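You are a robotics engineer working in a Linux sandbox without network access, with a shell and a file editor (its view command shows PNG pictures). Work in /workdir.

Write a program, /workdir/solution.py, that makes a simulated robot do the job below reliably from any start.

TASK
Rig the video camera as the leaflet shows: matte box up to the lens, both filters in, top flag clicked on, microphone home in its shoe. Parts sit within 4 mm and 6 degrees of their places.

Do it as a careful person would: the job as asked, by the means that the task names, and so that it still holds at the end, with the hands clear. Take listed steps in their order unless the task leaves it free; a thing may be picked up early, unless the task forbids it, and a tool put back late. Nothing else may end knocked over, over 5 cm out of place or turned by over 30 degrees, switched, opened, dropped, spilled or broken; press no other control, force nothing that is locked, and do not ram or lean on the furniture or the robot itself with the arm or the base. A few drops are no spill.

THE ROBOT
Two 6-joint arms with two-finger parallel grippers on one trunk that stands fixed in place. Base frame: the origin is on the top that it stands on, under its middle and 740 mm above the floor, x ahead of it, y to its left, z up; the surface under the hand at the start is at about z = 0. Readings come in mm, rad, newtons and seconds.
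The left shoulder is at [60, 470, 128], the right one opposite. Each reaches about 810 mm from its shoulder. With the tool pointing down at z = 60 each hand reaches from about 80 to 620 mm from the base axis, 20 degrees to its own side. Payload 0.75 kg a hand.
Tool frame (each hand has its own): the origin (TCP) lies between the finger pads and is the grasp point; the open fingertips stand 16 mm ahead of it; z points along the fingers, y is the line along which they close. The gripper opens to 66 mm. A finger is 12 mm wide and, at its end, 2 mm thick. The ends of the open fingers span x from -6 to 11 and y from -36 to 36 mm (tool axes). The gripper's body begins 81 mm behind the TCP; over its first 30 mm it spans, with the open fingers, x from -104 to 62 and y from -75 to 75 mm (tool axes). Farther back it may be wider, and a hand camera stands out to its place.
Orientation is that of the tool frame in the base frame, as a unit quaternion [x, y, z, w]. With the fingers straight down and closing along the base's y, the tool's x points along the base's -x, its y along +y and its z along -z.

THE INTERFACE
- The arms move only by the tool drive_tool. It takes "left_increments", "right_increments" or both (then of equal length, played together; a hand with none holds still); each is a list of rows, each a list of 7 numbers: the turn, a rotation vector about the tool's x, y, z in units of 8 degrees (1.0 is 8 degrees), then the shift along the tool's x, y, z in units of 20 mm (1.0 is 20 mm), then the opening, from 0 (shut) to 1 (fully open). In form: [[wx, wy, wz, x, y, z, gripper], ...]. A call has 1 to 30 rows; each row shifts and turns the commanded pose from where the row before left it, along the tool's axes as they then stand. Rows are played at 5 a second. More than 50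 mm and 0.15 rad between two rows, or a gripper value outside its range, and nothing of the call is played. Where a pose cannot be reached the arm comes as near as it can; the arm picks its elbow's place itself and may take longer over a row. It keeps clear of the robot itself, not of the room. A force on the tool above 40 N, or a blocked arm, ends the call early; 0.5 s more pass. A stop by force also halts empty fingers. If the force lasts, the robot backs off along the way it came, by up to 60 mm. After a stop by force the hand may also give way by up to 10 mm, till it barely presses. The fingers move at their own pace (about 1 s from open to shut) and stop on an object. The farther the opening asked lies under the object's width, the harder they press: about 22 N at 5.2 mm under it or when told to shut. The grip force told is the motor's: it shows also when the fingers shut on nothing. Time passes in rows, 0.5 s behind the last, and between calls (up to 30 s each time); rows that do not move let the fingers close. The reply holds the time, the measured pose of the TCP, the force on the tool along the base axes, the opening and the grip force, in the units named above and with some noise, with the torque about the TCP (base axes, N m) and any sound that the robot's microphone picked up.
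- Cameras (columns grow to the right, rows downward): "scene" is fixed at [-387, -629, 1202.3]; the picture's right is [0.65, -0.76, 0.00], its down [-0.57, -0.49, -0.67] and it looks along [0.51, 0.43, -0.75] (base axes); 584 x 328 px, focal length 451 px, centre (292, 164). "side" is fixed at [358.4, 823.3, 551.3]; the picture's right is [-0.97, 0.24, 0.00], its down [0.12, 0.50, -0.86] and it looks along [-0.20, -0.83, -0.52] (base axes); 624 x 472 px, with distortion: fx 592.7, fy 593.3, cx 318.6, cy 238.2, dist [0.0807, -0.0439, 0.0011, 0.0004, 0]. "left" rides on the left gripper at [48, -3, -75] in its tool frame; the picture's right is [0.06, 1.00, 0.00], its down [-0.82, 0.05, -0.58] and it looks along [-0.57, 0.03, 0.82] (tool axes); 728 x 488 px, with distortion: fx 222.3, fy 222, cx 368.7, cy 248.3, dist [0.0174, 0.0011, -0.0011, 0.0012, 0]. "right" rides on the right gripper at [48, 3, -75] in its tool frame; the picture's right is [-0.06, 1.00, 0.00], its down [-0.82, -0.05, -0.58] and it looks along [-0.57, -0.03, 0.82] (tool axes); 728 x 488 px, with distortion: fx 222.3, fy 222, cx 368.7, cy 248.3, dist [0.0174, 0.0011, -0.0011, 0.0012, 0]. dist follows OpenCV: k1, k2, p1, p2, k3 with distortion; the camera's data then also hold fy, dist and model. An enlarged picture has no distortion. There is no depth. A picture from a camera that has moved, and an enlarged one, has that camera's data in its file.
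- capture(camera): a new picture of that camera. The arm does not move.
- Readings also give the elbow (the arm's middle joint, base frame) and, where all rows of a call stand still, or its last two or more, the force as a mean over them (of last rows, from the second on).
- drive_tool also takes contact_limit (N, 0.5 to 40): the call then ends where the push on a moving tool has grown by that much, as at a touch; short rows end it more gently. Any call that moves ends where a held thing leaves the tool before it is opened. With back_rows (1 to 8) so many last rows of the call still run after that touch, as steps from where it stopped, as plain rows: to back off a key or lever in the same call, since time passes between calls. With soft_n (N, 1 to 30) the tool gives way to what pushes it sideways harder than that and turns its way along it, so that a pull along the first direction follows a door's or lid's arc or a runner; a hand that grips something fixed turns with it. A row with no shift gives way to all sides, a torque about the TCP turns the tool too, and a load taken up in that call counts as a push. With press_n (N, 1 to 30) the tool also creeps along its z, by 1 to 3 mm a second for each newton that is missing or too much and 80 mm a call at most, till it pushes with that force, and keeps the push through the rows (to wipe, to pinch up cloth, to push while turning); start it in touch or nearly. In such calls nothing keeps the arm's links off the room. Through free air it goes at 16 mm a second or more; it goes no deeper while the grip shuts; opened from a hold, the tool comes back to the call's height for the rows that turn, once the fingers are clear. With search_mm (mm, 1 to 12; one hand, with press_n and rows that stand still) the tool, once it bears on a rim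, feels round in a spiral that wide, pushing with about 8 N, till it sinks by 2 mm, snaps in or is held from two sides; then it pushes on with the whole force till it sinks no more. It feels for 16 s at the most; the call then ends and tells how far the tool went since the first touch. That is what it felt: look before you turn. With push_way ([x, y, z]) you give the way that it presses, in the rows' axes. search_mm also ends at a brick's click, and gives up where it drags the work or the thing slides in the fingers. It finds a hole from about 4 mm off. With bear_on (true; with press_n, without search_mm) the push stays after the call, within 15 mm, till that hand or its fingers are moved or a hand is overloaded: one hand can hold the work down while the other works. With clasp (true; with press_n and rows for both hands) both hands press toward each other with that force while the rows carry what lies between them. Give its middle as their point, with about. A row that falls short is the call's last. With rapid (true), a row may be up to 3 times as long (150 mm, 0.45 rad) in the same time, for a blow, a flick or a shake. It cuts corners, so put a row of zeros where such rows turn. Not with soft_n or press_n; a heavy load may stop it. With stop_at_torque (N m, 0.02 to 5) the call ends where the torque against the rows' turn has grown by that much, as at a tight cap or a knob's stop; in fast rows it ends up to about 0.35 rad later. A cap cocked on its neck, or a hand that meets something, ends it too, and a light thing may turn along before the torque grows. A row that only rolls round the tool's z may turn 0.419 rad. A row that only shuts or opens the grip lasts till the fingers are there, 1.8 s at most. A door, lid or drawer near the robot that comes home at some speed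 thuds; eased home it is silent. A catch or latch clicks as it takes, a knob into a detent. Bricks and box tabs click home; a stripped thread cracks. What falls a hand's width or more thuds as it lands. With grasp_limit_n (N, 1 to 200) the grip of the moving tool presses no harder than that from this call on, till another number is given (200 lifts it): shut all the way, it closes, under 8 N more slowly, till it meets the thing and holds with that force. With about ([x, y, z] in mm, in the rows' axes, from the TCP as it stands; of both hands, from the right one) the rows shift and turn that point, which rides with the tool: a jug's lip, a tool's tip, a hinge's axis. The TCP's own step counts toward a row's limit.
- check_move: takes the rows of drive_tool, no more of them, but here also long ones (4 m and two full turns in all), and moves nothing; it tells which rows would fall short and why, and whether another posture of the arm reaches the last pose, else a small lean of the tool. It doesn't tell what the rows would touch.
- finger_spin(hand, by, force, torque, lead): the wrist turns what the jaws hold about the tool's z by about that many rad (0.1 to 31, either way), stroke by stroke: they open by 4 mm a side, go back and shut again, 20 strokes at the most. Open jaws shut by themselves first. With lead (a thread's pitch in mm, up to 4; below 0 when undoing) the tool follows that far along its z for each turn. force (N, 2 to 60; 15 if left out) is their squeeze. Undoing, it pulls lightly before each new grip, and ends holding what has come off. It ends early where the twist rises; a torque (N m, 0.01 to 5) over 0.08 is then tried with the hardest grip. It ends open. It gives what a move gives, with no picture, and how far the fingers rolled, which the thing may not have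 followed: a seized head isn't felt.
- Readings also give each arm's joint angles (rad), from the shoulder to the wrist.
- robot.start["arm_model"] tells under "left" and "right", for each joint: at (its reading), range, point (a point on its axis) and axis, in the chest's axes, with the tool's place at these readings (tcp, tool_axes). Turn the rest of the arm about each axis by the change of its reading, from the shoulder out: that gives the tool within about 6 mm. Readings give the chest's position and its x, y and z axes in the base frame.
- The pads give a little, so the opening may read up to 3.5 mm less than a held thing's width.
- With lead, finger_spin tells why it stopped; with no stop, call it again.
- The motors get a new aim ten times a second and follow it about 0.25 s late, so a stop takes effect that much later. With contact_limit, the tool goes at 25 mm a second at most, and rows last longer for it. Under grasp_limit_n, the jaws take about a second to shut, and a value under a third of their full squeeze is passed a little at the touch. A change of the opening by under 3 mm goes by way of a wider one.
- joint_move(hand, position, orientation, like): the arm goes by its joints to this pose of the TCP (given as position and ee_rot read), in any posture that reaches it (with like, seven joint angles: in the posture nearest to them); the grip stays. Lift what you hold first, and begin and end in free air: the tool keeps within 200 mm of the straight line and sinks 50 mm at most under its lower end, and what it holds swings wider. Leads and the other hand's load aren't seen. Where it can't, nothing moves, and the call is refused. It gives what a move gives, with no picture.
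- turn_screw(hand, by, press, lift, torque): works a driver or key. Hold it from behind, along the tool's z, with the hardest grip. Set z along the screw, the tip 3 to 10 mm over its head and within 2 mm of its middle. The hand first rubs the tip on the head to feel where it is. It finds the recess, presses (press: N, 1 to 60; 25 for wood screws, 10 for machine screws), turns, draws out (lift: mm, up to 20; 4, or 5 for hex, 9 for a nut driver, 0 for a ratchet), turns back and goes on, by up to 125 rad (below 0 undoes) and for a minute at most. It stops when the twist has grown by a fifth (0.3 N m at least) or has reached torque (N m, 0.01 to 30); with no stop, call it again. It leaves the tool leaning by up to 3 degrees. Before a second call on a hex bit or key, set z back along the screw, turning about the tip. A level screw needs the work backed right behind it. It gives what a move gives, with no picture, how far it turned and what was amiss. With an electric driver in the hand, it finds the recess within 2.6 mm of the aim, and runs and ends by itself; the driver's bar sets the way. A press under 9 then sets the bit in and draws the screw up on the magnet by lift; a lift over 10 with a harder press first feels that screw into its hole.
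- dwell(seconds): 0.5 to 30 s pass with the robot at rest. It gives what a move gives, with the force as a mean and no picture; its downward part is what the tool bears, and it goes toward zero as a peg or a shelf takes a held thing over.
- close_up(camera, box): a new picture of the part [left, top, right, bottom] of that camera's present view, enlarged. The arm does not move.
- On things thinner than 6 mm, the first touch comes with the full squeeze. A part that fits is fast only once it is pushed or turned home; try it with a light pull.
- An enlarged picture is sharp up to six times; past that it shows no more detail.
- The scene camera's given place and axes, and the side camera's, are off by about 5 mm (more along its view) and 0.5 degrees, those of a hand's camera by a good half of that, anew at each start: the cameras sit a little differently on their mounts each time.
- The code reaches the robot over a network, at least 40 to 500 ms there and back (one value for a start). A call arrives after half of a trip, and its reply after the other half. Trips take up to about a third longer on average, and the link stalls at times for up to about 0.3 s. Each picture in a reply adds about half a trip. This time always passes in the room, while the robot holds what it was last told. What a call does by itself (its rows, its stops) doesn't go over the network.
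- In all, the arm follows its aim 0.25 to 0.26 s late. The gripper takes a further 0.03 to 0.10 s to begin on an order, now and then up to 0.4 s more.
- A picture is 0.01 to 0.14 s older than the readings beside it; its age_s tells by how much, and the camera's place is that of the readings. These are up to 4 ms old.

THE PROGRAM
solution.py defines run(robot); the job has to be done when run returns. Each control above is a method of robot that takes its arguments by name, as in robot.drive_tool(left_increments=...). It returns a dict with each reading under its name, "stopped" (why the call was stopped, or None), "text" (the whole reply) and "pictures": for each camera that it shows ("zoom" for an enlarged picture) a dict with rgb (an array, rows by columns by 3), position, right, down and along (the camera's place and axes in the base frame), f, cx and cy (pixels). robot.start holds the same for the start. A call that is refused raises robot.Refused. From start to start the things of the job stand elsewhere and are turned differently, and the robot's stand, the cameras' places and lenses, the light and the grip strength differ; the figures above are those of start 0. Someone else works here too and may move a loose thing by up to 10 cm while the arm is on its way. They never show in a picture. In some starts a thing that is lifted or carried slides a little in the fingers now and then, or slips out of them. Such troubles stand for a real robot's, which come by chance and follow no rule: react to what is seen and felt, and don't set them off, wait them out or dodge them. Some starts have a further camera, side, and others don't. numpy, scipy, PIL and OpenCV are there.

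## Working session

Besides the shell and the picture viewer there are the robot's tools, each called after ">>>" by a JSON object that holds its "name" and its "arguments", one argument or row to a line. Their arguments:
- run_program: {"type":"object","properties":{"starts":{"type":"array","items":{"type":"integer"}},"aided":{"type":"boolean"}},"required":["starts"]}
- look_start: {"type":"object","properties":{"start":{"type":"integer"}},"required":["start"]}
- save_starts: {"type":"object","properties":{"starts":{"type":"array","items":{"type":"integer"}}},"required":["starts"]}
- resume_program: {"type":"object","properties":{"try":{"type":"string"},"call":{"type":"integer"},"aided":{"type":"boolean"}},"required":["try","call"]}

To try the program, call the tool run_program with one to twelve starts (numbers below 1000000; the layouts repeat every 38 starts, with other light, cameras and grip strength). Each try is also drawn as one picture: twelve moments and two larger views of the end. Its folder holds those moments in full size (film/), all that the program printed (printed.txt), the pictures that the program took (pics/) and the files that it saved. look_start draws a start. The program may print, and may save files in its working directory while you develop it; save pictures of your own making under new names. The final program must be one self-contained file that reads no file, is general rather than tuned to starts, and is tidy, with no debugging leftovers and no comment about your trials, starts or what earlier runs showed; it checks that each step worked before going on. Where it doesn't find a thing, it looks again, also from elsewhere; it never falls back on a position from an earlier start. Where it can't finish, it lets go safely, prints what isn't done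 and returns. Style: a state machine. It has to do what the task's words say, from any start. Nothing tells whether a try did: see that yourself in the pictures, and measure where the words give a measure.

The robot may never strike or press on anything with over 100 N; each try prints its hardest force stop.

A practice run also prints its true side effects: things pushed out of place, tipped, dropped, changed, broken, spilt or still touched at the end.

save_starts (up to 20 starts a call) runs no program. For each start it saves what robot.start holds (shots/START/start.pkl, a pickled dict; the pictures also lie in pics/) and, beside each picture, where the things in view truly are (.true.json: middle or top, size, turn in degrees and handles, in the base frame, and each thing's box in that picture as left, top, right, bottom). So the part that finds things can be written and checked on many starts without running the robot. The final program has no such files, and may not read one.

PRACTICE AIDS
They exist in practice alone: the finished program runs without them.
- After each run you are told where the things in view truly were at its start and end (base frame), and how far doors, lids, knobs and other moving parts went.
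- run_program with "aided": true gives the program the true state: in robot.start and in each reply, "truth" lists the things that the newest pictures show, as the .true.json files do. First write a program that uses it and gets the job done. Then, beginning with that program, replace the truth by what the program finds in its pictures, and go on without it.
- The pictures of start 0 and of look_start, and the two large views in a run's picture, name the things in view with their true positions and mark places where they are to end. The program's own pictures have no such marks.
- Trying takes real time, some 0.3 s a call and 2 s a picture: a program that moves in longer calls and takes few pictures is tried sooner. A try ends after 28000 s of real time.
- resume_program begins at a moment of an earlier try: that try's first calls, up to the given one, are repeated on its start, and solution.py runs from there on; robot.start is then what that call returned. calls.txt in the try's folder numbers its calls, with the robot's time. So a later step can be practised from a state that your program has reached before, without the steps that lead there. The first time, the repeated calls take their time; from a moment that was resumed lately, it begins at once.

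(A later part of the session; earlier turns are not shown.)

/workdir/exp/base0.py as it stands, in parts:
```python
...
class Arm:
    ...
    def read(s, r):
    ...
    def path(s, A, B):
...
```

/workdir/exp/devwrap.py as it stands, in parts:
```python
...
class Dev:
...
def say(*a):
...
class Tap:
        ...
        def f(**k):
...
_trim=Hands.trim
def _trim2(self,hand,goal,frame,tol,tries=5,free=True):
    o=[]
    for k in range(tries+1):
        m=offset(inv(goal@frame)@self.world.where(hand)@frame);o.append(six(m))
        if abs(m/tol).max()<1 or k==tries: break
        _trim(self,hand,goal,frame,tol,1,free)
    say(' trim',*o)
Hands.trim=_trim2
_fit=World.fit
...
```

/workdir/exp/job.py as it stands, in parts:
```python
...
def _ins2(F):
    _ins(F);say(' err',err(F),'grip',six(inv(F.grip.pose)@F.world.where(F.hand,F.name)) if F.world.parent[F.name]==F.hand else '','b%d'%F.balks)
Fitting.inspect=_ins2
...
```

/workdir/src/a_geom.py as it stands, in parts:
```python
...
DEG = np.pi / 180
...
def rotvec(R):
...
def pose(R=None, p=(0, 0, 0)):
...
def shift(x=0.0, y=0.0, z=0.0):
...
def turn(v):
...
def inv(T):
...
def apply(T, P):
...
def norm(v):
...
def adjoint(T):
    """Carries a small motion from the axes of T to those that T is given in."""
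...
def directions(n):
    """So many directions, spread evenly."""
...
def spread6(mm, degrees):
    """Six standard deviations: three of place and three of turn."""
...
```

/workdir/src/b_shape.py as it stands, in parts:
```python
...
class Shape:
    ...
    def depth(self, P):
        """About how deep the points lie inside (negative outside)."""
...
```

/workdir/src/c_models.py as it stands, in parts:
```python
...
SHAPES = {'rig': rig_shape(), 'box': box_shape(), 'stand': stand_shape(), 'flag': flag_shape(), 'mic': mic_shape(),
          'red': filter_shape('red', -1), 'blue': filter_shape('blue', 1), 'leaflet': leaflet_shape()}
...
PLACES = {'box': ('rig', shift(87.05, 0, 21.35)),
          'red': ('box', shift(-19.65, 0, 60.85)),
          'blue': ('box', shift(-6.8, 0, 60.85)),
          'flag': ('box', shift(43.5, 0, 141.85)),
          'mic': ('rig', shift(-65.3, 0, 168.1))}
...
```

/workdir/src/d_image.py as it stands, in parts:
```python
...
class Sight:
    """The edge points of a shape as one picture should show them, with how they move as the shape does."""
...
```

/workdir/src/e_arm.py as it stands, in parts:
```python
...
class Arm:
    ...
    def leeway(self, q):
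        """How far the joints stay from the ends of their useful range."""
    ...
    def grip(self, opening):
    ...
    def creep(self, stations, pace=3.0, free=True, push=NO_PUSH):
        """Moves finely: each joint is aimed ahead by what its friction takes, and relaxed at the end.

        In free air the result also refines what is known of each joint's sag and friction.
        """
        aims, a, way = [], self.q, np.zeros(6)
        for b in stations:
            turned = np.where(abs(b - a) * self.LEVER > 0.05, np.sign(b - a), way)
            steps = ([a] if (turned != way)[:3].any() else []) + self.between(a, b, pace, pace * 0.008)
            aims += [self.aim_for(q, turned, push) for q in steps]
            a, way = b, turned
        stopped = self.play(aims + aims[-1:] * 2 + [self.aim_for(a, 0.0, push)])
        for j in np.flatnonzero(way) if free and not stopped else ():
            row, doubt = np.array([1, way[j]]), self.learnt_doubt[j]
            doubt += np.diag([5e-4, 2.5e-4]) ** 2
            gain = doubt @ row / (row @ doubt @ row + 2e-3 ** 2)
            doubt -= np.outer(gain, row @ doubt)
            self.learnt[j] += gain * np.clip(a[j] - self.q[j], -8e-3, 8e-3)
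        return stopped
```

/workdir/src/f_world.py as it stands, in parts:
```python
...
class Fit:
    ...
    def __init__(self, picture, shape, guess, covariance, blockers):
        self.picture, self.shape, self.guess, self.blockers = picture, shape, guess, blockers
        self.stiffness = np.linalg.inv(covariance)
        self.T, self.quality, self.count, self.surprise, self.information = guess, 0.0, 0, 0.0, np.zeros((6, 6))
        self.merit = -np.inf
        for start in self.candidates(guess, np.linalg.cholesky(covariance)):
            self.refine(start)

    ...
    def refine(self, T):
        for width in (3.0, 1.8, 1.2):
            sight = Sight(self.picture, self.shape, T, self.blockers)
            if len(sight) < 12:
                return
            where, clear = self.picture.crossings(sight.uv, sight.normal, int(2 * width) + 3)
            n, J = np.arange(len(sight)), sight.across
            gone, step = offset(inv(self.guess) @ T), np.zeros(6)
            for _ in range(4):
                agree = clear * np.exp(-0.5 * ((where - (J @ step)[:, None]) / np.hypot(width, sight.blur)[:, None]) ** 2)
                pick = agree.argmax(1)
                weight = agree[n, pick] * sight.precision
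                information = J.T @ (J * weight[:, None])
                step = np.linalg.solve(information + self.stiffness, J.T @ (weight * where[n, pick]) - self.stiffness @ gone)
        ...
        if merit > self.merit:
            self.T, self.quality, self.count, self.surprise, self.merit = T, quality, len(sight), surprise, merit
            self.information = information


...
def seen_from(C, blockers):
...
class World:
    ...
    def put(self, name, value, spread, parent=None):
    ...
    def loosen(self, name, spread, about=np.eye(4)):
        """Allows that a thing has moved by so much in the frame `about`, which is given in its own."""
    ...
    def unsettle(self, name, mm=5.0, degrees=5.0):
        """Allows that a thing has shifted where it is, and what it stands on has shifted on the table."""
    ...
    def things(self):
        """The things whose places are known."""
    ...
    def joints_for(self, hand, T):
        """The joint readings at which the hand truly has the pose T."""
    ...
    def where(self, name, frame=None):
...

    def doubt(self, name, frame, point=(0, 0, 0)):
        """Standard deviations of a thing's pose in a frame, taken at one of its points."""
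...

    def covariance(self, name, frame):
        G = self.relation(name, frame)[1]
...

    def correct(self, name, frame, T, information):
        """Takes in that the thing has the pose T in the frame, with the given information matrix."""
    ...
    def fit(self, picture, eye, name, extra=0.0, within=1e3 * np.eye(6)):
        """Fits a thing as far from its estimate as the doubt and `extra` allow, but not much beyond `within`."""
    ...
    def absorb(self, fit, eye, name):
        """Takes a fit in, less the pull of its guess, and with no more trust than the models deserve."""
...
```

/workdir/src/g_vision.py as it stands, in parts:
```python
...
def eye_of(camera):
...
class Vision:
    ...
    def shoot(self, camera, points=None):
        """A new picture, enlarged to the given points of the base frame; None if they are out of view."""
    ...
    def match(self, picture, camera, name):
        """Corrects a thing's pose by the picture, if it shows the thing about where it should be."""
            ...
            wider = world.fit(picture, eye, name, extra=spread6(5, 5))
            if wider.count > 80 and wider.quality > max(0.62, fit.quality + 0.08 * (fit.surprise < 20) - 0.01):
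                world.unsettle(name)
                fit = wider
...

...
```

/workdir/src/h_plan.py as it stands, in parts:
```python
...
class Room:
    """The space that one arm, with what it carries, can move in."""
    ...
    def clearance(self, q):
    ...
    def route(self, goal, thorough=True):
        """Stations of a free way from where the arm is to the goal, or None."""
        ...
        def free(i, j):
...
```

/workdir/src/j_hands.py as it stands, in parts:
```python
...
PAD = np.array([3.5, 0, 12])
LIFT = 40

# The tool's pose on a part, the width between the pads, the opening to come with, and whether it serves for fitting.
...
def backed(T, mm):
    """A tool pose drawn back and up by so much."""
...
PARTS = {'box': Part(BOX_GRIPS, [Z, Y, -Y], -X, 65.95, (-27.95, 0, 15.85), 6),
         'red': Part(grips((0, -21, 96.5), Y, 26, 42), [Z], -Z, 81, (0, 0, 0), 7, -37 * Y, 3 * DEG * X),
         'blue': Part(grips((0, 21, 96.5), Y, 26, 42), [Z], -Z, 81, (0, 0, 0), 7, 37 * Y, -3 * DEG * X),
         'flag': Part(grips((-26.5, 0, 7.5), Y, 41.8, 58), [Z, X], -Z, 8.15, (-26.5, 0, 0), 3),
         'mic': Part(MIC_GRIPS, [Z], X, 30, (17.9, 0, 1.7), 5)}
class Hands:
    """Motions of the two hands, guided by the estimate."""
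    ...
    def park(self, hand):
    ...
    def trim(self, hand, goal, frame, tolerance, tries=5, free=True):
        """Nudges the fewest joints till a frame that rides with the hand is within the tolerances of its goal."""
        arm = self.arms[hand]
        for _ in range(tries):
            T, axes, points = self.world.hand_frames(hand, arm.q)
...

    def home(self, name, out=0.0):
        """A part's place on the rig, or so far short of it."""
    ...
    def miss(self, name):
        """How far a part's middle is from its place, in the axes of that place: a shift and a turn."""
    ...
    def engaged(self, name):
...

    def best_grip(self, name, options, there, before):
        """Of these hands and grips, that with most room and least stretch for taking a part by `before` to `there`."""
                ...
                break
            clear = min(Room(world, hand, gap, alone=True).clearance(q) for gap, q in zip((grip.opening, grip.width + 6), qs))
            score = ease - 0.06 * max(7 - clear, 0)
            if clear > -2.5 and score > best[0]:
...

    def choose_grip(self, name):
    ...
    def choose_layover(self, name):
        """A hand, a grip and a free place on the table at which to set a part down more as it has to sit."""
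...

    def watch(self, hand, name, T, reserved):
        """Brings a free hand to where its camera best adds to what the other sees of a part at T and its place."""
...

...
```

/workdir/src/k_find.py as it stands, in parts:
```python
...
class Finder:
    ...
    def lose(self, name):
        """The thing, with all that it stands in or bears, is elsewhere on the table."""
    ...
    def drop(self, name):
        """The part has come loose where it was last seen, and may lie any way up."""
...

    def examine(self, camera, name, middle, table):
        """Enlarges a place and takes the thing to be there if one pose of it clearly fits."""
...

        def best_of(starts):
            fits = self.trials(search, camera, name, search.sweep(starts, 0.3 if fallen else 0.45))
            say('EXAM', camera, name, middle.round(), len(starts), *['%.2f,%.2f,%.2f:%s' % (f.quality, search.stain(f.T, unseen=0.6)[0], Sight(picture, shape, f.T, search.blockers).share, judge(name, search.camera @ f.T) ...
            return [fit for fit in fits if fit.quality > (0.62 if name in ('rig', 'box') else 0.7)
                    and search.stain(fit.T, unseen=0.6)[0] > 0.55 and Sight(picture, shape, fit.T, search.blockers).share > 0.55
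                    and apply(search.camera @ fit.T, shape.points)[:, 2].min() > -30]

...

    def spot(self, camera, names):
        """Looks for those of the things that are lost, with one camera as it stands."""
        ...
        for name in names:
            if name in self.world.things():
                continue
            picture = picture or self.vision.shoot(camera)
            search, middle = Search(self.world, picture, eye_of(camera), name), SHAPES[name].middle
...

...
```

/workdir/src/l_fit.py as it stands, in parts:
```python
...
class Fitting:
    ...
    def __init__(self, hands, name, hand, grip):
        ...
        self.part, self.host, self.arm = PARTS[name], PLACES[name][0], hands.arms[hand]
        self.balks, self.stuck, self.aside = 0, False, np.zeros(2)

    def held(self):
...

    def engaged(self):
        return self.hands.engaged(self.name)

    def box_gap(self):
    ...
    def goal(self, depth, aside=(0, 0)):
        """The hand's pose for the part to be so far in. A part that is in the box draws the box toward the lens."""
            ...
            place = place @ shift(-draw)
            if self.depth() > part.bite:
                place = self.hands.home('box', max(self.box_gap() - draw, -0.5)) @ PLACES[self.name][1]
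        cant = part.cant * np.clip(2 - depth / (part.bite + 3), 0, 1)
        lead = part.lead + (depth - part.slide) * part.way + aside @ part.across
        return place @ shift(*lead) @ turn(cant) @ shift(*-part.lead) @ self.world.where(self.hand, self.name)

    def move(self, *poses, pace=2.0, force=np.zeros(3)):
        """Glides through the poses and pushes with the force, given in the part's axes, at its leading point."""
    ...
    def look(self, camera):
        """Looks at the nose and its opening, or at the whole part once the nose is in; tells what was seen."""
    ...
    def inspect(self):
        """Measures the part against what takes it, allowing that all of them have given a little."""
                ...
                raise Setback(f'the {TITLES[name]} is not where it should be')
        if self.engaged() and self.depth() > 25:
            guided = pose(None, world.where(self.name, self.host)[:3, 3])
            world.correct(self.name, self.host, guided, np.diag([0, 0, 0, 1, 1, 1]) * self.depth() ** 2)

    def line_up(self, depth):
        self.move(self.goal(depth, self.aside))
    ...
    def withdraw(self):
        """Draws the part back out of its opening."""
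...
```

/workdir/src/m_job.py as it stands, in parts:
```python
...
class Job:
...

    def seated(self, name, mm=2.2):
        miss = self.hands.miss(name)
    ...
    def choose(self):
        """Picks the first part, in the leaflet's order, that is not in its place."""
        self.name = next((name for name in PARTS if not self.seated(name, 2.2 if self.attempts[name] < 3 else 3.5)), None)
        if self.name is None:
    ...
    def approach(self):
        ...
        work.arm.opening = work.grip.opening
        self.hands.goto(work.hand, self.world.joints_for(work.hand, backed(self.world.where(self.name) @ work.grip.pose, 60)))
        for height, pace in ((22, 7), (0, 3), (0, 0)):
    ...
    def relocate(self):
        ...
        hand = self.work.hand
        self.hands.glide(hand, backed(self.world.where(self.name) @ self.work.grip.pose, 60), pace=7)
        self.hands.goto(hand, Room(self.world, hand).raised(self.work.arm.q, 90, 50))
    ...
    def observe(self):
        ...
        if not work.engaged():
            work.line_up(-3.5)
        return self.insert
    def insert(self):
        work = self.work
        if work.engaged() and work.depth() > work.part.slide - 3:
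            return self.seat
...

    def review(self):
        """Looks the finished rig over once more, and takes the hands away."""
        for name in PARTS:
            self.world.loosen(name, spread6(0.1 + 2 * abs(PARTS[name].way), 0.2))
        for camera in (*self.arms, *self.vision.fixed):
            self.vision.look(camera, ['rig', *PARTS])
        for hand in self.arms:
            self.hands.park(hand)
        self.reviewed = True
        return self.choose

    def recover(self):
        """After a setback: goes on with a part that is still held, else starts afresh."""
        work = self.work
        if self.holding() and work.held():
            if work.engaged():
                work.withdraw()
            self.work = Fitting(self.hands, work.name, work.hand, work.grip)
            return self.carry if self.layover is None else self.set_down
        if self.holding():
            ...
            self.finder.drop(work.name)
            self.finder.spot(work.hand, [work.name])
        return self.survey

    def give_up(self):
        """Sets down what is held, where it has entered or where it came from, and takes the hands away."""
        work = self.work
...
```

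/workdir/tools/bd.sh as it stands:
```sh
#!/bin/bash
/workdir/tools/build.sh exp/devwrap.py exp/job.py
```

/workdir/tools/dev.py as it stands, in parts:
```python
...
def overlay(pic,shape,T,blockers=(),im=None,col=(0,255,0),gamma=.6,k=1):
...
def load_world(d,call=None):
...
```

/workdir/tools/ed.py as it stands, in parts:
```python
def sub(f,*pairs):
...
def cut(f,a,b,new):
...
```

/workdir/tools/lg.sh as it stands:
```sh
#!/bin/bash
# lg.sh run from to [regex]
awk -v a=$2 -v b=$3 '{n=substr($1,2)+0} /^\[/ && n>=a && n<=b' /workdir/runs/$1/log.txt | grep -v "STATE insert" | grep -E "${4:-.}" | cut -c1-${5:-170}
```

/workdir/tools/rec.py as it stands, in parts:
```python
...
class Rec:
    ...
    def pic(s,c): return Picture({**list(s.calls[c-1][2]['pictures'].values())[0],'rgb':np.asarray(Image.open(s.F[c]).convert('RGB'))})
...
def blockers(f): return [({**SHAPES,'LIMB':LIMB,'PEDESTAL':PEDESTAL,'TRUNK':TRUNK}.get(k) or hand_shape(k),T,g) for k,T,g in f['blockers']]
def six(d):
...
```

```bash
cd /workdir; tools/lg.sh 017_start10 254 400 '' 170 | head -70; cat > /tmp/t.py <<'E'
exec(open('tools/dev.py').read())
w=load_world('017_start10',273)
print(w.parent, w.lost)
from types import SimpleNamespace as NS
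h=Hands(w,None)
print(h.depth('box'),h.engaged('box'),h.miss('box'))
hand,g=h.choose_grip('box');print(hand,g)
q=w.joints_for(hand,backed(w.where('box')@g.pose,60))
R=Room(w,hand);print(w.arms[hand].gap,w.arms[hand].q,q,R.clearance(w.arms[hand].q),R.clearance(q),w.arms[hand].leeway(q))
print(R.route(q))
E
python3 /tmp/t.py
```

```text
[254 408s]  trim (-1.9 -0.6 1.4 | 0.0 0.7 0.1) (-2.4 0.3 1.9 | 0.4 1.1 0.2) (-2.4 0.7 1.8 | 0.5 1.1 0.2)
[254 408s] SETBACK the matte box does not go in
[254 408s] STATE recover box right gap 55.40 (0.5 0.3 -0.9 | 0.9 -1.3 -0.3)
[260 430s] STATE carry box right gap 55.60 (0.5 0.3 -0.9 | 0.9 -1.3 -0.3)
[261 430s]   fit left rig q0.33 n600 s36 (2.0 -2.9 0.2 | 0.2 -0.4 -1.1) 
[261 430s]   fit left rig q0.78 n600 s44 (36.2 -4.3 -0.0 | -0.1 0.0 -2.0) WIDE
[263 438s] REPLY stopped in row 6 (right hand): the held thing left the tool; the commanded pose is now the measured one ['stopped in row 6 (right hand): the held thing l
[263 438s] SETBACK the right arm was stopped on its way (stopped in row 6 (right hand): the held thing left the tool; the commanded pose is now the measured one)
[263 438s] STATE recover box right gap 0.00 (0.5 0.3 -0.8 | 0.9 -1.3 -0.3)
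[267 444s] EXAM right box [ 238. -230.   46.] 9 0.82,0.94,0.97:? 0.76,0.79,1.00:? 0.76,0.79,1.00:? 0.67,0.89,0.97:?
[267 444s] STATE survey box
[270 456s]   fit left rig q0.67 n292 s1 (2.3 -2.4 3.1 | -0.1 -0.2 -0.4) 
[271 456s]   fit left rig q0.72 n200 s0 (0.0 0.0 0.0 | -0.1 0.1 0.2) 
[271 456s]   fit left stand q0.88 n65 s13 (-2.2 2.7 -1.6 | -0.2 0.3 0.2) 
[271 456s]   fit left mic q0.81 n102 s3 (-0.7 -0.8 -0.1 | -0.1 -0.1 -0.4) 
[271 456s]   fit left blue q0.94 n49 s1 (-0.3 0.3 -0.3 | 0.0 0.3 0.3) 
[272 456s]   fit right rig q0.57 n323 s7 (1.9 0.1 -2.6 | -1.0 0.1 -0.6) 
[272 456s]   fit right rig q0.57 n320 s0 (1.5 0.1 -3.0 | -1.0 0.2 -0.6) WIDE
[273 456s]   fit right rig q0.67 n215 s2 (0.3 -0.5 -0.3 | 0.3 0.3 -0.1) 
[273 456s]   fit right box q0.45 n378 s48 (1.5 4.5 4.3 | -2.7 1.1 -0.4) 
[273 456s]   fit right box q0.55 n332 s5 (-0.6 3.9 -8.0 | -2.6 8.7 -0.5) WIDE
[273 456s] STATE choose box
[273 456s] STATE approach box
[273 456s] SETBACK no free way for the right arm
[273 456s] STATE recover box
[273 456s] STATE survey box
[274 456s]   fit left rig q0.67 n297 s2 (0.5 0.1 0.9 | -0.1 -0.1 -0.4) 
[275 456s]   fit left rig q0.73 n203 s0 (0.1 0.3 0.1 | -0.1 0.1 0.2) 
[275 456s]   fit left stand q0.94 n63 s2 (-0.4 0.3 -0.8 | -0.2 0.2 0.0) 
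[275 456s]   fit left mic q0.80 n102 s1 (-0.0 -0.2 0.2 | -0.1 -0.3 -0.4) 
[275 456s]   fit left blue q0.93 n49 s0 (-0.1 0.1 -0.2 | 0.0 0.3 0.2) 
[276 456s]   fit right rig q0.57 n318 s1 (-0.1 0.5 -0.3 | -0.3 0.2 -0.1) 
[276 456s]   fit right rig q0.57 n318 s0 (-0.4 0.5 -0.6 | -0.3 0.2 -0.0) WIDE
[277 456s]   fit right rig q0.66 n216 s1 (-0.0 -0.4 -0.2 | 0.2 0.1 0.0) 
[277 456s]   fit right box q0.47 n372 s56 (7.6 4.2 2.4 | -2.7 1.3 -0.2) 
[277 456s]   fit right box q0.51 n325 s4 (-0.5 3.8 -6.5 | -2.7 8.0 -0.3) WIDE
[277 456s] STATE choose box
[277 456s] STATE approach box
[277 456s] SETBACK no free way for the right arm
[277 456s] STATE recover box
[277 456s] STATE survey box
[278 456s]   fit left rig q0.67 n298 s1 (0.3 0.0 0.6 | -0.1 -0.0 -0.3) 
[279 456s]   fit left rig q0.72 n203 s0 (-0.0 0.3 0.1 | -0.1 0.0 0.1) 
[279 456s]   fit left stand q0.92 n64 s1 (-0.2 0.2 -0.7 | -0.2 0.2 -0.0) 
[279 456s]   fit left mic q0.79 n102 s1 (-0.0 -0.2 0.2 | -0.2 -0.2 -0.3) 
[279 456s]   fit left blue q0.95 n49 s0 (-0.1 0.0 -0.1 | -0.0 0.2 0.2) 
[280 456s]   fit right rig q0.57 n317 s1 (-0.4 0.4 -0.2 | -0.2 0.1 -0.1) 
[280 456s]   fit right rig q0.57 n318 s0 (-0.6 0.4 -0.4 | -0.3 0.1 -0.1) WIDE
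[281 456s]   fit right rig q0.66 n214 s1 (0.2 -0.4 -0.3 | 0.3 0.1 -0.1) 
[281 456s]   fit right box q0.47 n368 s55 (7.3 4.3 2.0 | -2.7 1.4 -0.2) 
[281 456s]   fit right box q0.51 n322 s3 (-0.2 4.0 -5.7 | -2.8 7.7 -0.4) WIDE
[281 456s] STATE choose box
[281 456s] STATE approach box
[281 456s] SETBACK no free way for the right arm
[281 456s] STATE recover box
[281 456s] STATE survey box
[282 456s]   fit left rig q0.67 n299 s0 (0.3 -0.1 0.6 | -0.0 -0.1 -0.2) 
[283 456s]   fit left rig q0.74 n205 s0 (0.1 0.2 0.2 | 0.0 0.0 0.1) 
[283 456s]   fit left stand q0.92 n64 s1 (-0.1 0.2 -0.5 | -0.1 0.2 0.0) 
[283 456s]   fit left mic q0.81 n102 s1 (0.0 -0.2 0.2 | -0.2 -0.2 -0.1) 
[283 456s]   fit left blue q0.95 n49 s0 (-0.1 0.0 -0.1 | 0.0 0.2 0.2) 
[284 456s]   fit right rig q0.57 n316 s1 (-0.2 0.3 -0.1 | -0.2 0.1 -0.0) 
[284 456s]   fit right rig q0.57 n318 s0 (-0.4 0.3 -0.2 | -0.2 0.1 -0.0) WIDE
[285 456s]   fit right rig q0.66 n215 s2 (0.3 -0.6 -0.1 | 0.4 0.1 -0.1) 
[285 456s]   fit right box q0.48 n362 s57 (2.0 4.0 -3.8 | -2.8 2.4 -0.1) 
[285 456s]   fit right box q0.49 n286 s4 (-0.7 3.9 -6.5 | -2.7 7.8 -0.4) WIDE
[285 456s] STATE choose box
[285 456s] STATE approach box
[285 456s] SETBACK no free way for the right arm
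[285 456s] STATE recover box
{'left': None, 'right': None, 'rig': None, 'box': None, 'stand': None, 'flag': None, 'mic': None, 'red': 'stand', 'blue': 'stand', 'leaflet': None, 'scene eye': None, 'right eye': 'right', 'left eye': 'left', 'side eye': None} set()
-16.397828230989816 False [ 27.24  -5.11 -10.07   0.01   3.13  -0.05]Traceback (most recent call last):
  File "/tmp/t.py", line 7, in <module>
    hand,g=h.choose_grip('box');print(hand,g)
    ^^^^^^
TypeError: cannot unpack non-iterable NoneType object
```

```bash
cd /workdir; ls runs/017_start10/pics | tail -30 | head -5; cat tools/ov.py; cat tools/rec.py; python3 tools/ov.py 017_start10 2 0.9 266r 267r 273 261
```

```text
332_zoom.json
332_zoom.png
333_zoom.json
333_zoom.png
334_zoom.json
# ov.py rundir cols scale call...
import sys,pickle,glob,numpy as np,cv2
sys.path.insert(0,'/workdir/tools')
from mont import mont
from PIL import Image
d=glob.glob('/workdir/runs/'+sys.argv[1])[0];S,calls,fits=pickle.load(open(d+'/log.pkl','rb'));ims=[];k=float(sys.argv[3])
files=sorted((f for f in glob.glob(d+'/pics/*.png') if '/000_' not in f[len(d):]),key=lambda f:int(f.split('/')[-1].split('_')[0]));pc=[i+1 for i,c in enumerate(calls) if c[2]['pictures']]
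if len(files)!=len(pc): print('count',len(files),len(pc))
F=dict(zip(pc,files))
for a in sys.argv[4:]:
    a,*crop=a.split(':');raw=a.endswith('r');c=int(a.rstrip('r'))
    f=[F[c]] if c in F else []
    if not f: print('no picture',c);continue
    im=np.uint8(255*(np.asarray(Image.open(f[0]).convert('RGB'))/255)**.6);im=cv2.resize(im,None,fx=k,fy=k,interpolation=cv2.INTER_AREA if k<1 else cv2.INTER_CUBIC)
    for x in fits:
        if x['call']==c and not raw:
            for u,v in (x['uv'].astype(float)+.5)*k-.5: 
                if k>1.6: cv2.circle(im,(int(round(u)),int(round(v))),1,(255,0,255) if im[min(int(v),im.shape[0]-1),min(int(u),im.shape[1]-1),1]>130 else (0,255,0),-1)
                else: im[min(int(round(v)),im.shape[0]-1),min(int(round(u)),im.shape[1]-1)]=(0,255,0) if x['q']>.45 else (255,0,255)
    if crop: l,t,r,b=[int(float(x)*k) for x in crop[0].split(',')];im=im[t:b,l:r].copy()
    cv2.putText(im,str(c),(20,14),0,.5,(255,255,0));ims.append(im)
mont(ims,'/workdir/view/a.png',int(sys.argv[2]),1.0,label=False)
import sys;sys.path.insert(0,'/workdir/tools')
from dev import *
from PIL import Image
class Rec:
    def __init__(s,d):
        s.d=d=glob.glob('/workdir/runs/'+d)[0];s.S,s.calls,s.fits=pickle.load(open(d+'/log.pkl','rb'))
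        files=sorted((f for f in glob.glob(d+'/pics/*.png') if '/000_' not in f[len(d):]),key=lambda f:int(f.split('/')[-1].split('_')[0]))
        s.F=dict(zip([i+1 for i,c in enumerate(s.calls) if c[2]['pictures']],files));s.L=open(d+'/log.txt').read().split('\n')
        s.states=[(int(l[1:].split()[0]),*l.split()[3:5]) for l in s.L if 'STATE' in l]
    def pic(s,c): return Picture({**list(s.calls[c-1][2]['pictures'].values())[0],'rgb':np.asarray(Image.open(s.F[c]).convert('RGB'))})
    def state(s,c): return [x[1:] for x in s.states if x[0]<c][-1]
    def at(s,c): return {f['name']:f for f in s.fits[::-1] if f['call']==c}
def blockers(f): return [({**SHAPES,'LIMB':LIMB,'PEDESTAL':PEDESTAL,'TRUNK':TRUNK}.get(k) or hand_shape(k),T,g) for k,T,g in f['blockers']]
def six(d):
    if np.ndim(d)==2: d=offset(d)
    return '('+' '.join(f'{x:.1f}' for x in d[:3])+' | '+' '.join(f'{x/DEG:.1f}' for x in d[3:])+')'
def refit(pic,f,mm=1.5,deg=1,T=None):
    sh=SHAPES[f['name']];r=adjoint(shift(*sh.middle))*spread6(mm,deg)
    return Fit(pic,sh,f['T'] if T is None else T,r@r.T,blockers(f))
```

View /workdir/view/a.png

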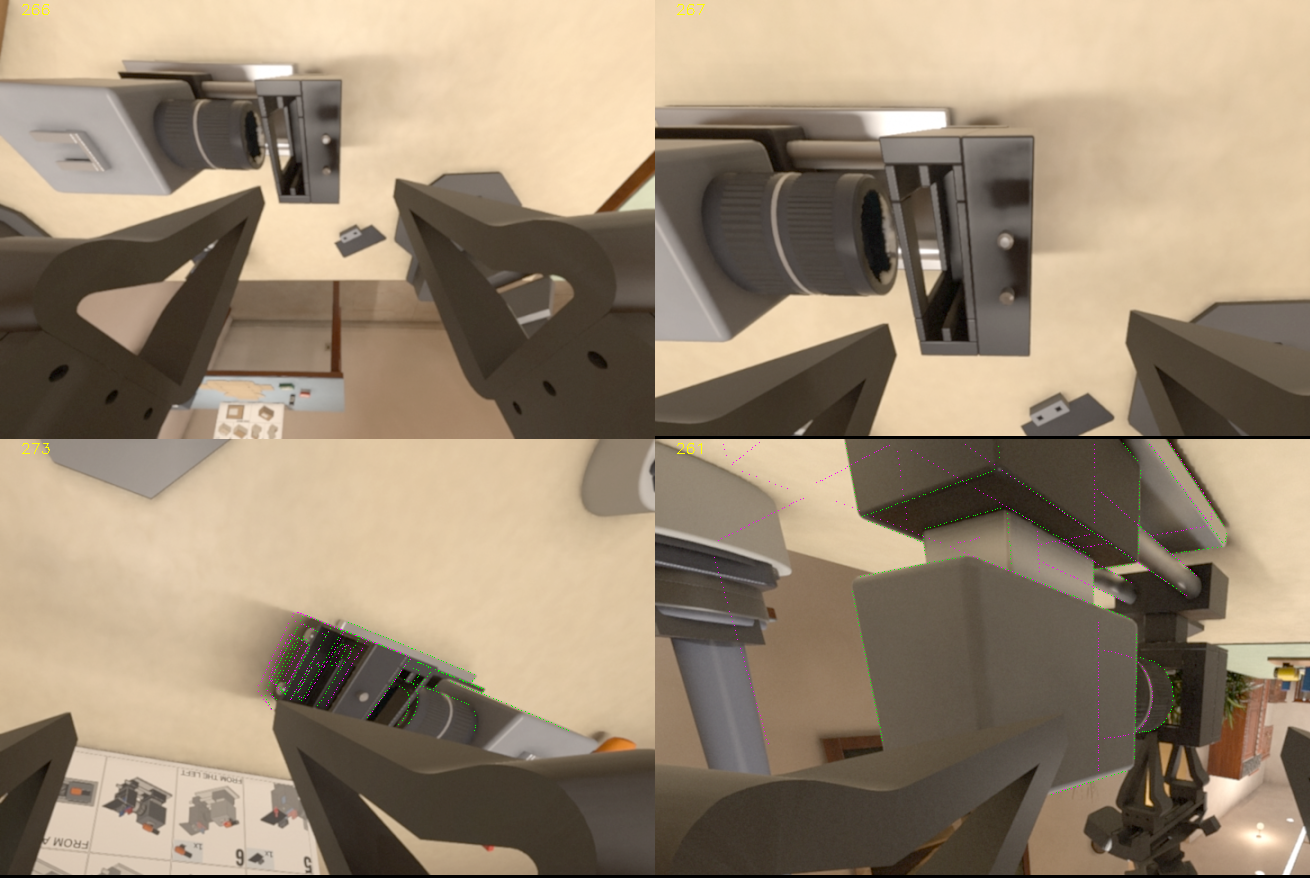

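```bash
cd /workdir; cat src/g_search.py; cat > /tmp/t.py <<'E'
import sys;sys.path.insert(0,'tools')
from rec import *
r=Rec('017_start10');w=load_world('017_start10',267);p=r.pic(267)
T=w.where('box','right eye');print(w.where('box'))
bl=seen_from(w.where('right eye'),w.blockers('box','right'))
im=overlay(p,SHAPES['box'],T,bl,k=1.5)
Image.fromarray(im).save('view/a.png')
w.unsettle('rig');f=w.fit(p,'right eye','rig');print(f.quality,f.count);w.absorb(f,'right eye','rig')
for out in range(0,66,10):
    w.put('box',PLACES['box'][1]@shift(out),spread6((5,.6,.6),1),'rig');f=w.fit(p,'right eye','box');print(out,f.quality,f.count,six(inv(f.guess)@f.T))
E
python3 /tmp/t.py
```

```text
# ------------------------------------------------------------------ search

class Search:
    """Where a thing that rests on the table may be, going by the colours and edges in one picture."""

    TABLE = np.array([(-40, 680), (-640, 560)])
    CELL = 80

    def __init__(self, world, picture, eye, name, table=None):
        self.picture, self.shape, self.camera = picture, SHAPES[name], world.where(eye)
        self.blockers = seen_from(self.camera, world.blockers(name, world.parent[eye]))
        coarse = picture.rgb[::4, ::4]
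        rays = picture.rays(np.indices(coarse.shape[:2]).reshape(2, -1).T[:, ::-1] * 4 + 1.5)
        ground = rays * np.minimum(self.camera[2, 3] / np.maximum(-rays @ self.camera[2, :3], 1e-6), 4000)[:, None]
        hit = np.min([shape.hit(inv(B)[:3, 3], apply(inv(B), ground), grow + 3) for shape, B, grow in self.blockers], 0)
        bare = (hit > 1) & (abs(apply(self.camera, ground) - [280, 0, 0]) < [300, 520, 1]).all(1)
        self.table = np.median(coarse.reshape(-1, 3)[bare | ~bare.any()], 0) + 1 if table is None else table
        depth = np.where(hit > 1, np.inf, hit * ground[:, 2] + 5).reshape(coarse.shape[:2])
        self.known = cv2.resize(depth, picture.rgb.shape[1::-1], interpolation=cv2.INTER_NEAREST)
        self.known[[0, -1]] = self.known[:, [0, -1]] = 0
        self.stains = self.paint_maps()

    def paint_maps(self):
        """For each paint, how much each pixel looks like it, with the table's colour taken out."""
        rgb = cv2.GaussianBlur(self.picture.rgb, (0, 0), 0.8) / self.table
        light = rgb.mean(2)
        r, g, b = np.moveaxis(rgb, 2, 0) / (light + 0.1)
        plain = np.maximum((b - r - 0.05) / 0.12, (0.42 - light) / 0.15)
        maps = {'plain': np.minimum(plain, (0.8 - abs(r - b)) / 0.3), 'paper': np.minimum(b - r - 0.04, light - 0.3) / 0.1,
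                'red': np.minimum(r - g - 0.3, 0.5 * (r - g) + b - g) / 0.25, 'blue': (b - r - 0.45) / 0.25,
                'orange': np.minimum(r - g - 0.25, g - b - 0.2) / 0.2}
        maps['plain'][np.isfinite(self.known) & (maps['plain'] > 0.3)] = np.nan
        return {paint: np.clip(value, 0, 1) for paint, value in maps.items()}

    def pixels(self, P):
        """The pixels of points in the camera's frame, as places and as indices, and which are out of sight."""
        uv = self.picture.project(P)
        u, v = (np.clip(uv[..., k] + 0.5, 0, self.known.shape[1 - k] - 1).astype(int) for k in (0, 1))
        return uv, (v, u), self.known[v, u] < abs(P[..., 2])

    def stain(self, T, shifts=np.zeros((1, 3)), unseen=0.35):
        """How well the colours agree with the thing at T in the camera's frame, for each shift of it."""
        shares = []
        for paint, P in self.shape.flesh.items():
            _, index, hidden = self.pixels(apply(T, P) + shifts[:, None])
            value = self.stains[paint][index]
            shares.append(np.where(hidden | np.isnan(value), unseen, value).mean(1))
        return np.mean(shares, 0)

    def sweep(self, starts, gate=0.45):
        """The likeliest poses first, of those that come from turning and shifting these within a cell of the table."""
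        back, found = inv(self.camera), []
        for start in starts:
            middle = apply(start, self.shape.middle)
            depth = apply(back, middle)[2]
            scale = self.picture.f[0] / max(depth, 80)
            slack = min((1.5, 3, 6, 12), key=lambda s: abs(np.log(s / scale / (2 + 0.045 * self.shape.reach))))
            n = int(np.ceil(self.CELL * scale / slack / 1.2))
            shifts = corners(*[((np.arange(n) + 0.5) / n - 0.5) * self.CELL] * 2, [0]) @ back[:3, :3].T
            poses = [back @ shift(*middle) @ turn(yaw * DEG * Z) @ shift(*-middle) @ start for yaw in range(0, 360, 15)]
            if depth < 40 or max(self.stain(T, shifts[::3]).max() for T in poses[::5]) < gate - 0.03:
                continue
            for T in poses:
                stain = self.stain(T, shifts)
                if stain.max() > gate:
                    near, stain = shifts[stain > gate], stain[stain > gate]
                    score = self.support(T, near, near[stain.argmax()], slack) + 0.5 * stain
                    found.append((score.max(), self.camera @ shift(*near[score.argmax()]) @ T))
        return [T for _, T in sorted(found, key=lambda entry: -entry[0])]

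    def support(self, T, shifts, typical, slack):
        """How well the edges agree with the thing at T in the camera's frame, for each shift of it."""
        sight = Sight(self.picture, self.shape, shift(*typical) @ T, most=120, spacing=1)
        if len(sight) < 12:
            return 0.0
        uv, _, hidden = self.pixels(apply(T, sight.points) + shifts[:, None])
        edges = np.where(hidden, 0.15, self.picture.closeness(uv, sight.normal, slack))
        return edges @ sight.weight / sight.weight.sum() * np.sqrt(sight.share)

    def centred(self, rest, point):
        return shift(*(point - apply(rest, self.shape.middle)[:len(point)])) @ rest

    def all_over(self, rests, area=TABLE):
        """Starts for a sweep of the area."""
        cells = corners(*[np.arange(low + self.CELL / 2, high, self.CELL) for low, high in area])
        return [self.centred(rest, cell) for rest in rests for cell in cells]

    def in_line(self, rests, point):
        """Starts for a sweep round the line of sight through the point."""
        eye, heights = self.camera[:3, 3], [apply(rest, self.shape.middle)[2] for rest in rests]
        return [self.centred(rest, eye + (point - eye) * (eye[2] - z) / max(eye[2] - point[2], 1)) for rest, z in zip(rests, heights)]


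[[   0.04    1.     -0.03  257.45]
 [   1.     -0.04   -0.01 -231.97]
 [  -0.01   -0.03   -1.    160.65]
 [   0.      0.      0.      1.  ]]
0.6843329867795963 600
0 0.7224464004321768 600 (23.9 0.5 0.0 | 0.3 -0.1 0.6)
10 0.7324915963381067 600 (14.1 0.5 0.2 | 0.3 -0.2 0.8)
20 0.721878149705931 600 (3.9 0.4 -0.0 | 0.3 -0.1 0.6)
30 0.7207981129387256 600 (-6.1 0.5 0.0 | 0.3 -0.1 0.6)
40 0.7263602913188852 600 (-16.0 0.5 0.1 | 0.3 -0.2 0.8)
50 0.7305505489804989 600 (-25.9 0.5 0.1 | 0.3 -0.2 0.8)
60 0.730047851169095 600 (-36.0 0.5 0.1 | 0.3 -0.2 0.8)
```

View /workdir/view/a.png

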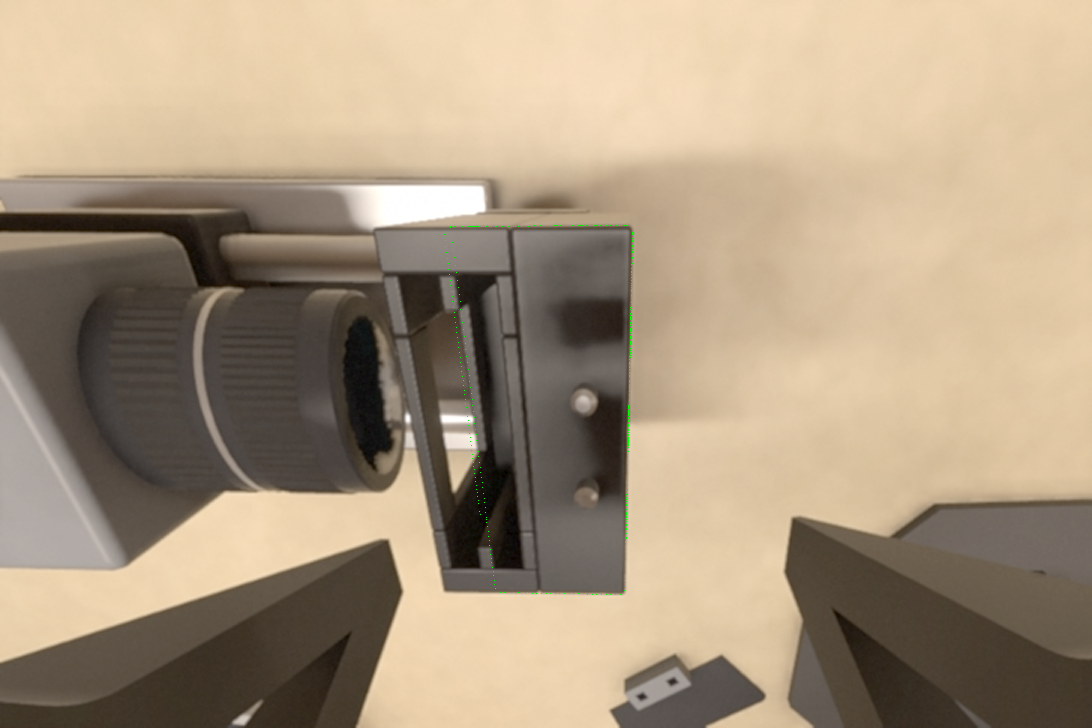

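```bash
cd /workdir; cat > /tmp/t.py <<'E'
exec(open('tools/dev.py').read())
w=load_world('017_start10',273)
h=Hands(w,None)
t=time.time();(hand,g),T=h.choose_layover('box');print(hand,g,T,time.time()-t)
for mm in (0,20,40,60,90):
    q=w.joints_for(hand,backed(w.where('box')@g.pose,mm))
    R=Room(w,hand);print(mm,w.arms[hand].gap,q,R.clearance(w.arms[hand].q),R.clearance(q),Room(w,hand,g.opening).clearance(q),w.arms[hand].leeway(q),R.route(q) is not None)
E
python3 /tmp/t.py
```

```text
right Grip(pose=array([[  0.  ,   1.  ,   0.  ,   0.  ],
       [ -0.5 ,   0.  ,   0.87,  -8.64],
       [  0.87,   0.  ,   0.5 , 125.47],
       [  0.  ,   0.  ,   0.  ,   1.  ]]), width=55.8, opening=66, fits=True) [[  -0.17    0.      0.98  240.  ]
 [  -0.98   -0.     -0.17 -420.  ]
 [   0.     -1.      0.     46.  ]
 [   0.      0.      0.      1.  ]] 0.8151984214782715
0 65.5 [ 1.53  0.2   2.49 -1.37  1.08  2.6 ] 28.0 -1.1282274156213958 -1.1282274156213958 0.35835559865053357 False
20 65.5 [ 1.57  0.13  2.49 -1.31  1.11  2.52] 28.0 4.170542203193065 4.170542203193065 0.43090662860428486 False
40 65.5 [ 1.61  0.07  2.48 -1.24  1.16  2.45] 28.0 6.242140768223653 6.242140768223653 0.4997635112983527 False
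60 65.5 [ 1.65  0.01  2.46 -1.19  1.21  2.39] 28.0 5.733948399532988 5.733948399532988 0.5468768912050259 False
90 65.5 [ 1.71 -0.06  2.42 -1.12  1.3   2.3 ] 28.0 4.73890974571691 4.73890974571691 0.582159986441678 True
```

```bash
cd /workdir; cp -r src /tmp/src_017; cat > /tmp/e.py <<'E'
from ed import *
sub('src/f_world.py',
"""        self.T, self.quality, self.count, self.surprise, self.information = guess, 0.0, 0, 0.0, np.zeros((6, 6))
        self.merit = -np.inf
""","""        self.T, self.information, self.merit = guess, np.zeros((6, 6)), -np.inf
        self.quality = self.count = self.share = self.surprise = 0
""",
"""            self.T, self.quality, self.count, self.surprise, self.merit = T, quality, len(sight), surprise, merit
            self.information = information
""","""            self.T, self.information, self.merit = T, information, merit
            self.quality, self.count, self.share, self.surprise = quality, len(sight), sight.share, surprise
""")
cut('src/f_world.py','    def doubt(self','    def covariance(','')
sub('src/g_vision.py',
"""            if wider.count > 80 and wider.quality > max(0.62, fit.quality + 0.08 * (fit.surprise < 20) - 0.01):
""","""            telling = wider.share > 0.3 and wider.count > max(80, 0.7 * fit.count)
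            if telling and wider.quality > max(0.62, fit.quality + 0.08 * (fit.surprise < 20) - 0.01):
""")
sub('src/e_arm.py',
"""            self.learnt[j] += gain * np.clip(a[j] - self.q[j], -8e-3, 8e-3)
""","""            learnt = self.learnt[j] + gain * np.clip(a[j] - self.q[j], -8e-3, 8e-3)
            self.learnt[j] = np.clip(learnt, (-8e-3, -1.5e-3), (8e-3, 4e-3))
""")
sub('src/j_hands.py',
"LIFT = 40\n","LIFT, STANDOFF = 40, 60\n",
"""    def best_grip(self""",'''    def confine(self, name):
        """Takes in that a part which has entered its opening can only slide along it."""
        part, (host, place), depth = PARTS[name], PLACES[name], max(self.depth(name), 3)
        root = adjoint(shift(*part.nose - depth / 2 * part.way)) * spread6(0.7 + 50 * abs(part.way), 50 / depth)
        T = place @ shift(*(depth - part.slide) * part.way)
        self.world.correct(name, host, T, np.linalg.inv(root @ root.T))

    def best_grip(self''',
"""            clear = min(Room(world, hand, gap, alone=True).clearance(q) for gap, q in zip((grip.opening, grip.width + 6), qs))
""","""            coming, leaving = (Room(world, hand, gap, alone=True) for gap in (grip.opening, grip.width + 6))
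            standoff = world.joints_for(hand, backed(here @ grip.pose, STANDOFF))
            clear = min(coming.clearance(qs[0]), leaving.clearance(qs[1]), coming.clearance(standoff) - 10)
""")
sub('src/k_find.py',
"""    def examine(self""",'''    def lodged(self, camera, name):
        """Whether a part that came loose at its opening has stayed in it."""
        world, part, (host, place) = self.world, PARTS[name], PLACES[name]
        if host not in world.things() or norm((inv(self.hands.home(name)) @ self.fallen[name])[:3, 3]) > part.slide + 80:
            return False
        world.unsettle(host, 2, 1)
        world.put(name, place @ shift(*-part.slide / 3 * part.way), spread6(0.6 + part.slide / 4 * abs(part.way), 1.5), host)
        picture = self.vision.shoot(camera, apply(world.where(name), SHAPES[name].middle + 100 * directions(30)))
        if picture and self.vision.match(picture, camera, host):
            fit = world.fit(picture, eye_of(camera), name)
            if fit.quality > 0.66 and fit.count > 80:
                world.absorb(fit, eye_of(camera), name)
                if self.hands.engaged(name):
                    return True
        world.put(name, self.fallen[name], spread6(80, 20))
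        self.lose(name)
        return False

    def examine(self''',
"""            if name in self.world.things():
                continue
""","""            if name in self.world.things() or (name in self.fallen and self.lodged(camera, name)):
                continue
""")
sub('src/l_fit.py',
"""        self.balks, self.stuck, self.aside = 0, False, np.zeros(2)
""","""        self.balks, self.stuck, self.aside, self.lag = 0, False, np.zeros(2), 0.0
        self.hold_at_entry = None
""",
"""    def engaged(self):
        return self.hands.engaged(self.name)
""",'''    def entered(self):
        """Whether the whole nose has been seen to go in."""
        return self.hold_at_entry is not None

    def engaged(self):
        return self.entered() or self.hands.engaged(self.name)

    def hold(self):
        """The hand's pose on the part. Once that has entered it swivels between the pads, and the hand need not follow."""
        T = self.world.where(self.hand, self.name)
        swivel = rotvec(inv(self.hold_at_entry) @ T)[1] if self.entered() else 0.0
        return T @ shift(*PAD) @ turn((np.clip(swivel, -2 * DEG, 2 * DEG) - swivel) * Y) @ shift(*-PAD)
''',
"""            if self.depth() > part.bite:
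                place""","""            if self.entered():
                place""",
"shift(*-part.lead) @ self.world.where(self.hand, self.name)\n","shift(*-part.lead) @ self.hold()\n",
"""        if self.engaged() and self.depth() > 25:
            guided = pose(None, world.where(self.name, self.host)[:3, 3])
            world.correct(self.name, self.host, guided, np.diag([0, 0, 0, 1, 1, 1]) * self.depth() ** 2)
""","""        if self.depth() < 1.5:
            self.hold_at_entry = None
        elif not self.entered() and self.engaged() and self.depth() > self.part.bite:
            self.hold_at_entry = self.hold()
        for name in [self.name] * self.entered() + ['box'] * (self.host == 'box'):
            self.hands.confine(name)
""")
cut('src/l_fit.py','    def line_up(self',None,'''    def line_up(self):
        """Holds the part just short of its opening, and square to it."""
        self.lag = min(self.lag, 2)
        self.move(self.goal(-3.5, self.aside))
        self.inspect()
        if self.depth() < 0:
            lead = self.world.where(self.name, self.hand) @ shift(*self.part.lead)
            self.hands.trim(self.hand, self.goal(-3.5, self.aside), lead, spread6(0.4 + 1.5 * abs(self.part.way), 0.6))

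    def probe(self, depth):
        """Goes on to that depth and pushes lightly while circling."""
        self.move(self.goal(depth, self.aside), pace=1.2)
        swing, force = min(0.7 + 0.3 * self.balks, 1.8), min(1.5 + 0.25 * self.balks, 3.0)
        circles = [self.goal(depth, self.aside + swing * np.sin(a / 4) * np.array([np.cos(a), np.sin(a)]))
                   for a in np.linspace(0, 4 * np.pi, 11)]
        self.move(*circles, pace=0.8, force=force * self.part.way)

    def advance(self):
        """One step further in: by feel at the opening or where the part sticks, else in a longer stride."""
        part, before = self.part, max(self.depth(), 0)
        if self.stuck or not self.entered():
            stride = 1.5
            self.probe(before + stride + self.lag)
        else:
            stride = min(before + 4, 18, part.slide - before)
            self.move(self.goal(before + stride + self.lag))
        self.inspect()
        self.stuck = self.depth() - before < max(1, 0.4 * stride) or not (self.engaged() or self.depth() < 1.5)
        short = (before + stride) * self.engaged() - self.depth()
        self.lag = np.clip(self.lag + 0.7 * min(short, 3), 0, 5 if self.entered() else 3)
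        if self.stuck and self.depth() < part.slide - 3:
            self.balks += 1
            self.aside = np.array([np.cos(2.4 * self.balks), np.sin(2.4 * self.balks)]) * (self.balks > 3)
            if self.engaged():
                self.move(self.goal(self.depth() - 2 + self.lag / 2, self.aside))
                self.inspect()
            else:
                self.line_up()

    def press(self, force):
        """Pushes the part home, and eases off again."""
        self.move(self.goal(self.part.slide + self.lag + 1), pace=1, force=force * self.part.way)
        self.move(self.goal(self.part.slide + self.lag), pace=1)
        self.inspect()
        self.lag = np.clip(self.lag + 0.7 * (self.part.slide - self.depth()), 0, 6)

    def back_out(self):
        """Draws a part that has barely entered out again, step by step; tells whether it is free."""
        for _ in range(5):
            if -2 < self.depth() < min(self.part.slide - 3, 20):
                self.move(self.goal(self.depth() - 7))
                self.inspect()
        return self.depth() < 0


''')
E
PYTHONPATH=tools python3 /tmp/e.py; grep -n "free" src/j_hands.py
```

```text
57:            raise Setback(f'no free way for the {hand} arm')
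83:    def trim(self, hand, goal, frame, tolerance, tries=5, free=True):
95:            arm.creep([arm.q + best], free=free)
154:        """A hand, a grip and a free place on the table at which to set a part down more as it has to sit."""
178:        """Brings a free hand to where its camera best adds to what the other sees of a part at T and its place."""
```

```bash
cd /workdir; cat > /tmp/e.py <<'E'
from ed import *
sub('src/j_hands.py',
"tolerance, tries=5, free=True):","tolerance):","for _ in range(tries):","for _ in range(5):","arm.creep([arm.q + best], free=free)","arm.creep([arm.q + best])")
sub('src/k_find.py',
"""                if self.hands.engaged(name):
                    return True
""","""                if self.hands.engaged(name):
                    world.lost.discard(name)
                    return True
""",
"Sight(picture, shape, fit.T, search.blockers).share > 0.55","fit.share > 0.55",
"Sight(picture, shape, f.T, search.blockers).share","f.share")
sub('src/l_fit.py',
"""    def hold(self):""",'''    def nearly_home(self):
        return self.entered() and self.depth() > self.part.slide - 5

    def hold(self):''',
"if self.stuck and self.depth() < part.slide - 3:","if self.stuck and not self.nearly_home():",
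"if -2 < self.depth() < min(self.part.slide - 3, 20):","if -2 < self.depth() < 20 and not self.nearly_home():")
sub('src/m_job.py',
"def seated(self, name, mm=2.2):","def seated(self, name, mm):",
"2.2 if self.attempts[name] < 3","2.6 if self.attempts[name] < 3",
"backed(self.world.where(self.name) @ work.grip.pose, 60)","backed(self.world.where(self.name) @ work.grip.pose, STANDOFF)",
"self.work.grip.pose, 60)","self.work.grip.pose, STANDOFF)",
"work.line_up(-3.5)","work.line_up()",
"if work.engaged() and work.depth() > work.part.slide - 3:","if work.nearly_home():",
"""            if work.engaged():
                work.withdraw()
""","""            if work.engaged() and not work.back_out():
                return self.release
""",
"""            self.finder.spot(work.hand, [work.name])
        return self.survey
""","""            self.finder.spot(work.hand, [work.name])
        elif self.name in self.finder.fallen and self.name in self.world.things():
            self.finder.drop(self.name)
        return self.survey
""")
cut('src/m_job.py','    def review(self)','    def recover(self)','''    def review(self):
        """Looks the finished rig over once more, and takes the hands away."""
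        seen = []
        for name, part in PARTS.items():
            self.world.loosen(name, spread6(0.1 + abs(part.way), 0.2))
        for camera in (*self.arms, *self.vision.fixed):
            seen += self.vision.look(camera, ['rig', *PARTS])
        for hand in self.arms:
            for name in PARTS:
                if name not in seen and self.hands.watch(hand, name, self.hands.home(name, PARTS[name].slide)):
                    seen += self.vision.look(hand, ['rig', *PARTS]) + self.vision.look(hand, [name])
            self.hands.park(hand)
        for name in reversed(PARTS):
            if name not in seen:
                self.finder.drop(name)
        self.reviewed = True
        return self.choose

''')
sub('src/j_hands.py',"def watch(self, hand, name, T, reserved):","def watch(self, hand, name, T, reserved=()):")
cut('exp/devwrap.py','def _trim2','Hands.trim=_trim2','''def _trim2(self,hand,goal,frame,tol):
    a=six(inv(goal@frame)@self.world.where(hand)@frame);n=len(Dev.calls);_trim(self,hand,goal,frame,tol)
    say(' trim',a,len(Dev.calls)-n,six(inv(goal@frame)@self.world.where(hand)@frame))
''')
sub('exp/job.py',"'b%d'%F.balks)","'b%d lag%.1f'%(F.balks,F.lag))")
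E
PYTHONPATH=tools python3 /tmp/e.py; tools/bd.sh; time python3 tools/grips.py 10 21 30 16 2>&1 | tail -8
```

```text
2030 solution.py
10 r  0 r0 b2.1,1.75 l0.65 c 1 | l 44 r0 b1.9,0.49 l0.06 c 8 | l 60 r0 b2.2,0.77 l0.24 c 2 | r  0 r0 b2.4,1.50 l0.39 c 4 | l 12 r0 b2.0,1.09 l0.27 c10 1.6s
21 r 32 r0 b0.9,1.17 l0.22 c-1 | l 40 r0 b1.7,1.09 l0.36 c 8 | l 48 r0 b1.8,1.06 l0.48 c 3 | r  0 r0 b2.5,1.12 l0.31 c 4 | l  0 r0 b2.2,1.31 l0.32 c10 1.1s
30 r  0 r0 b1.0,1.69 l0.60 c 1 | l 48 r0 b1.6,1.08 l0.35 c 8 | r 56 r0 b0.6,1.86 l0.22 c 8 | r  0 r0 b2.2,1.41 l0.59 c 4 | l  0 r0 b2.0,1.18 l0.48 c10 1.1s
16 r  0 r0 b1.7,1.46 l0.60 c 1 | l 24 r0 b2.3,1.13 l0.53 c 8 | l 24 r0 b2.3,1.04 l0.51 c 4 | r  0 r0 b1.9,1.08 l0.53 c 4 | l  0 r0 b2.5,1.68 l0.28 c10 1.2s
real	0m7.713s
user	0m7.577s
sys	0m0.127s
```

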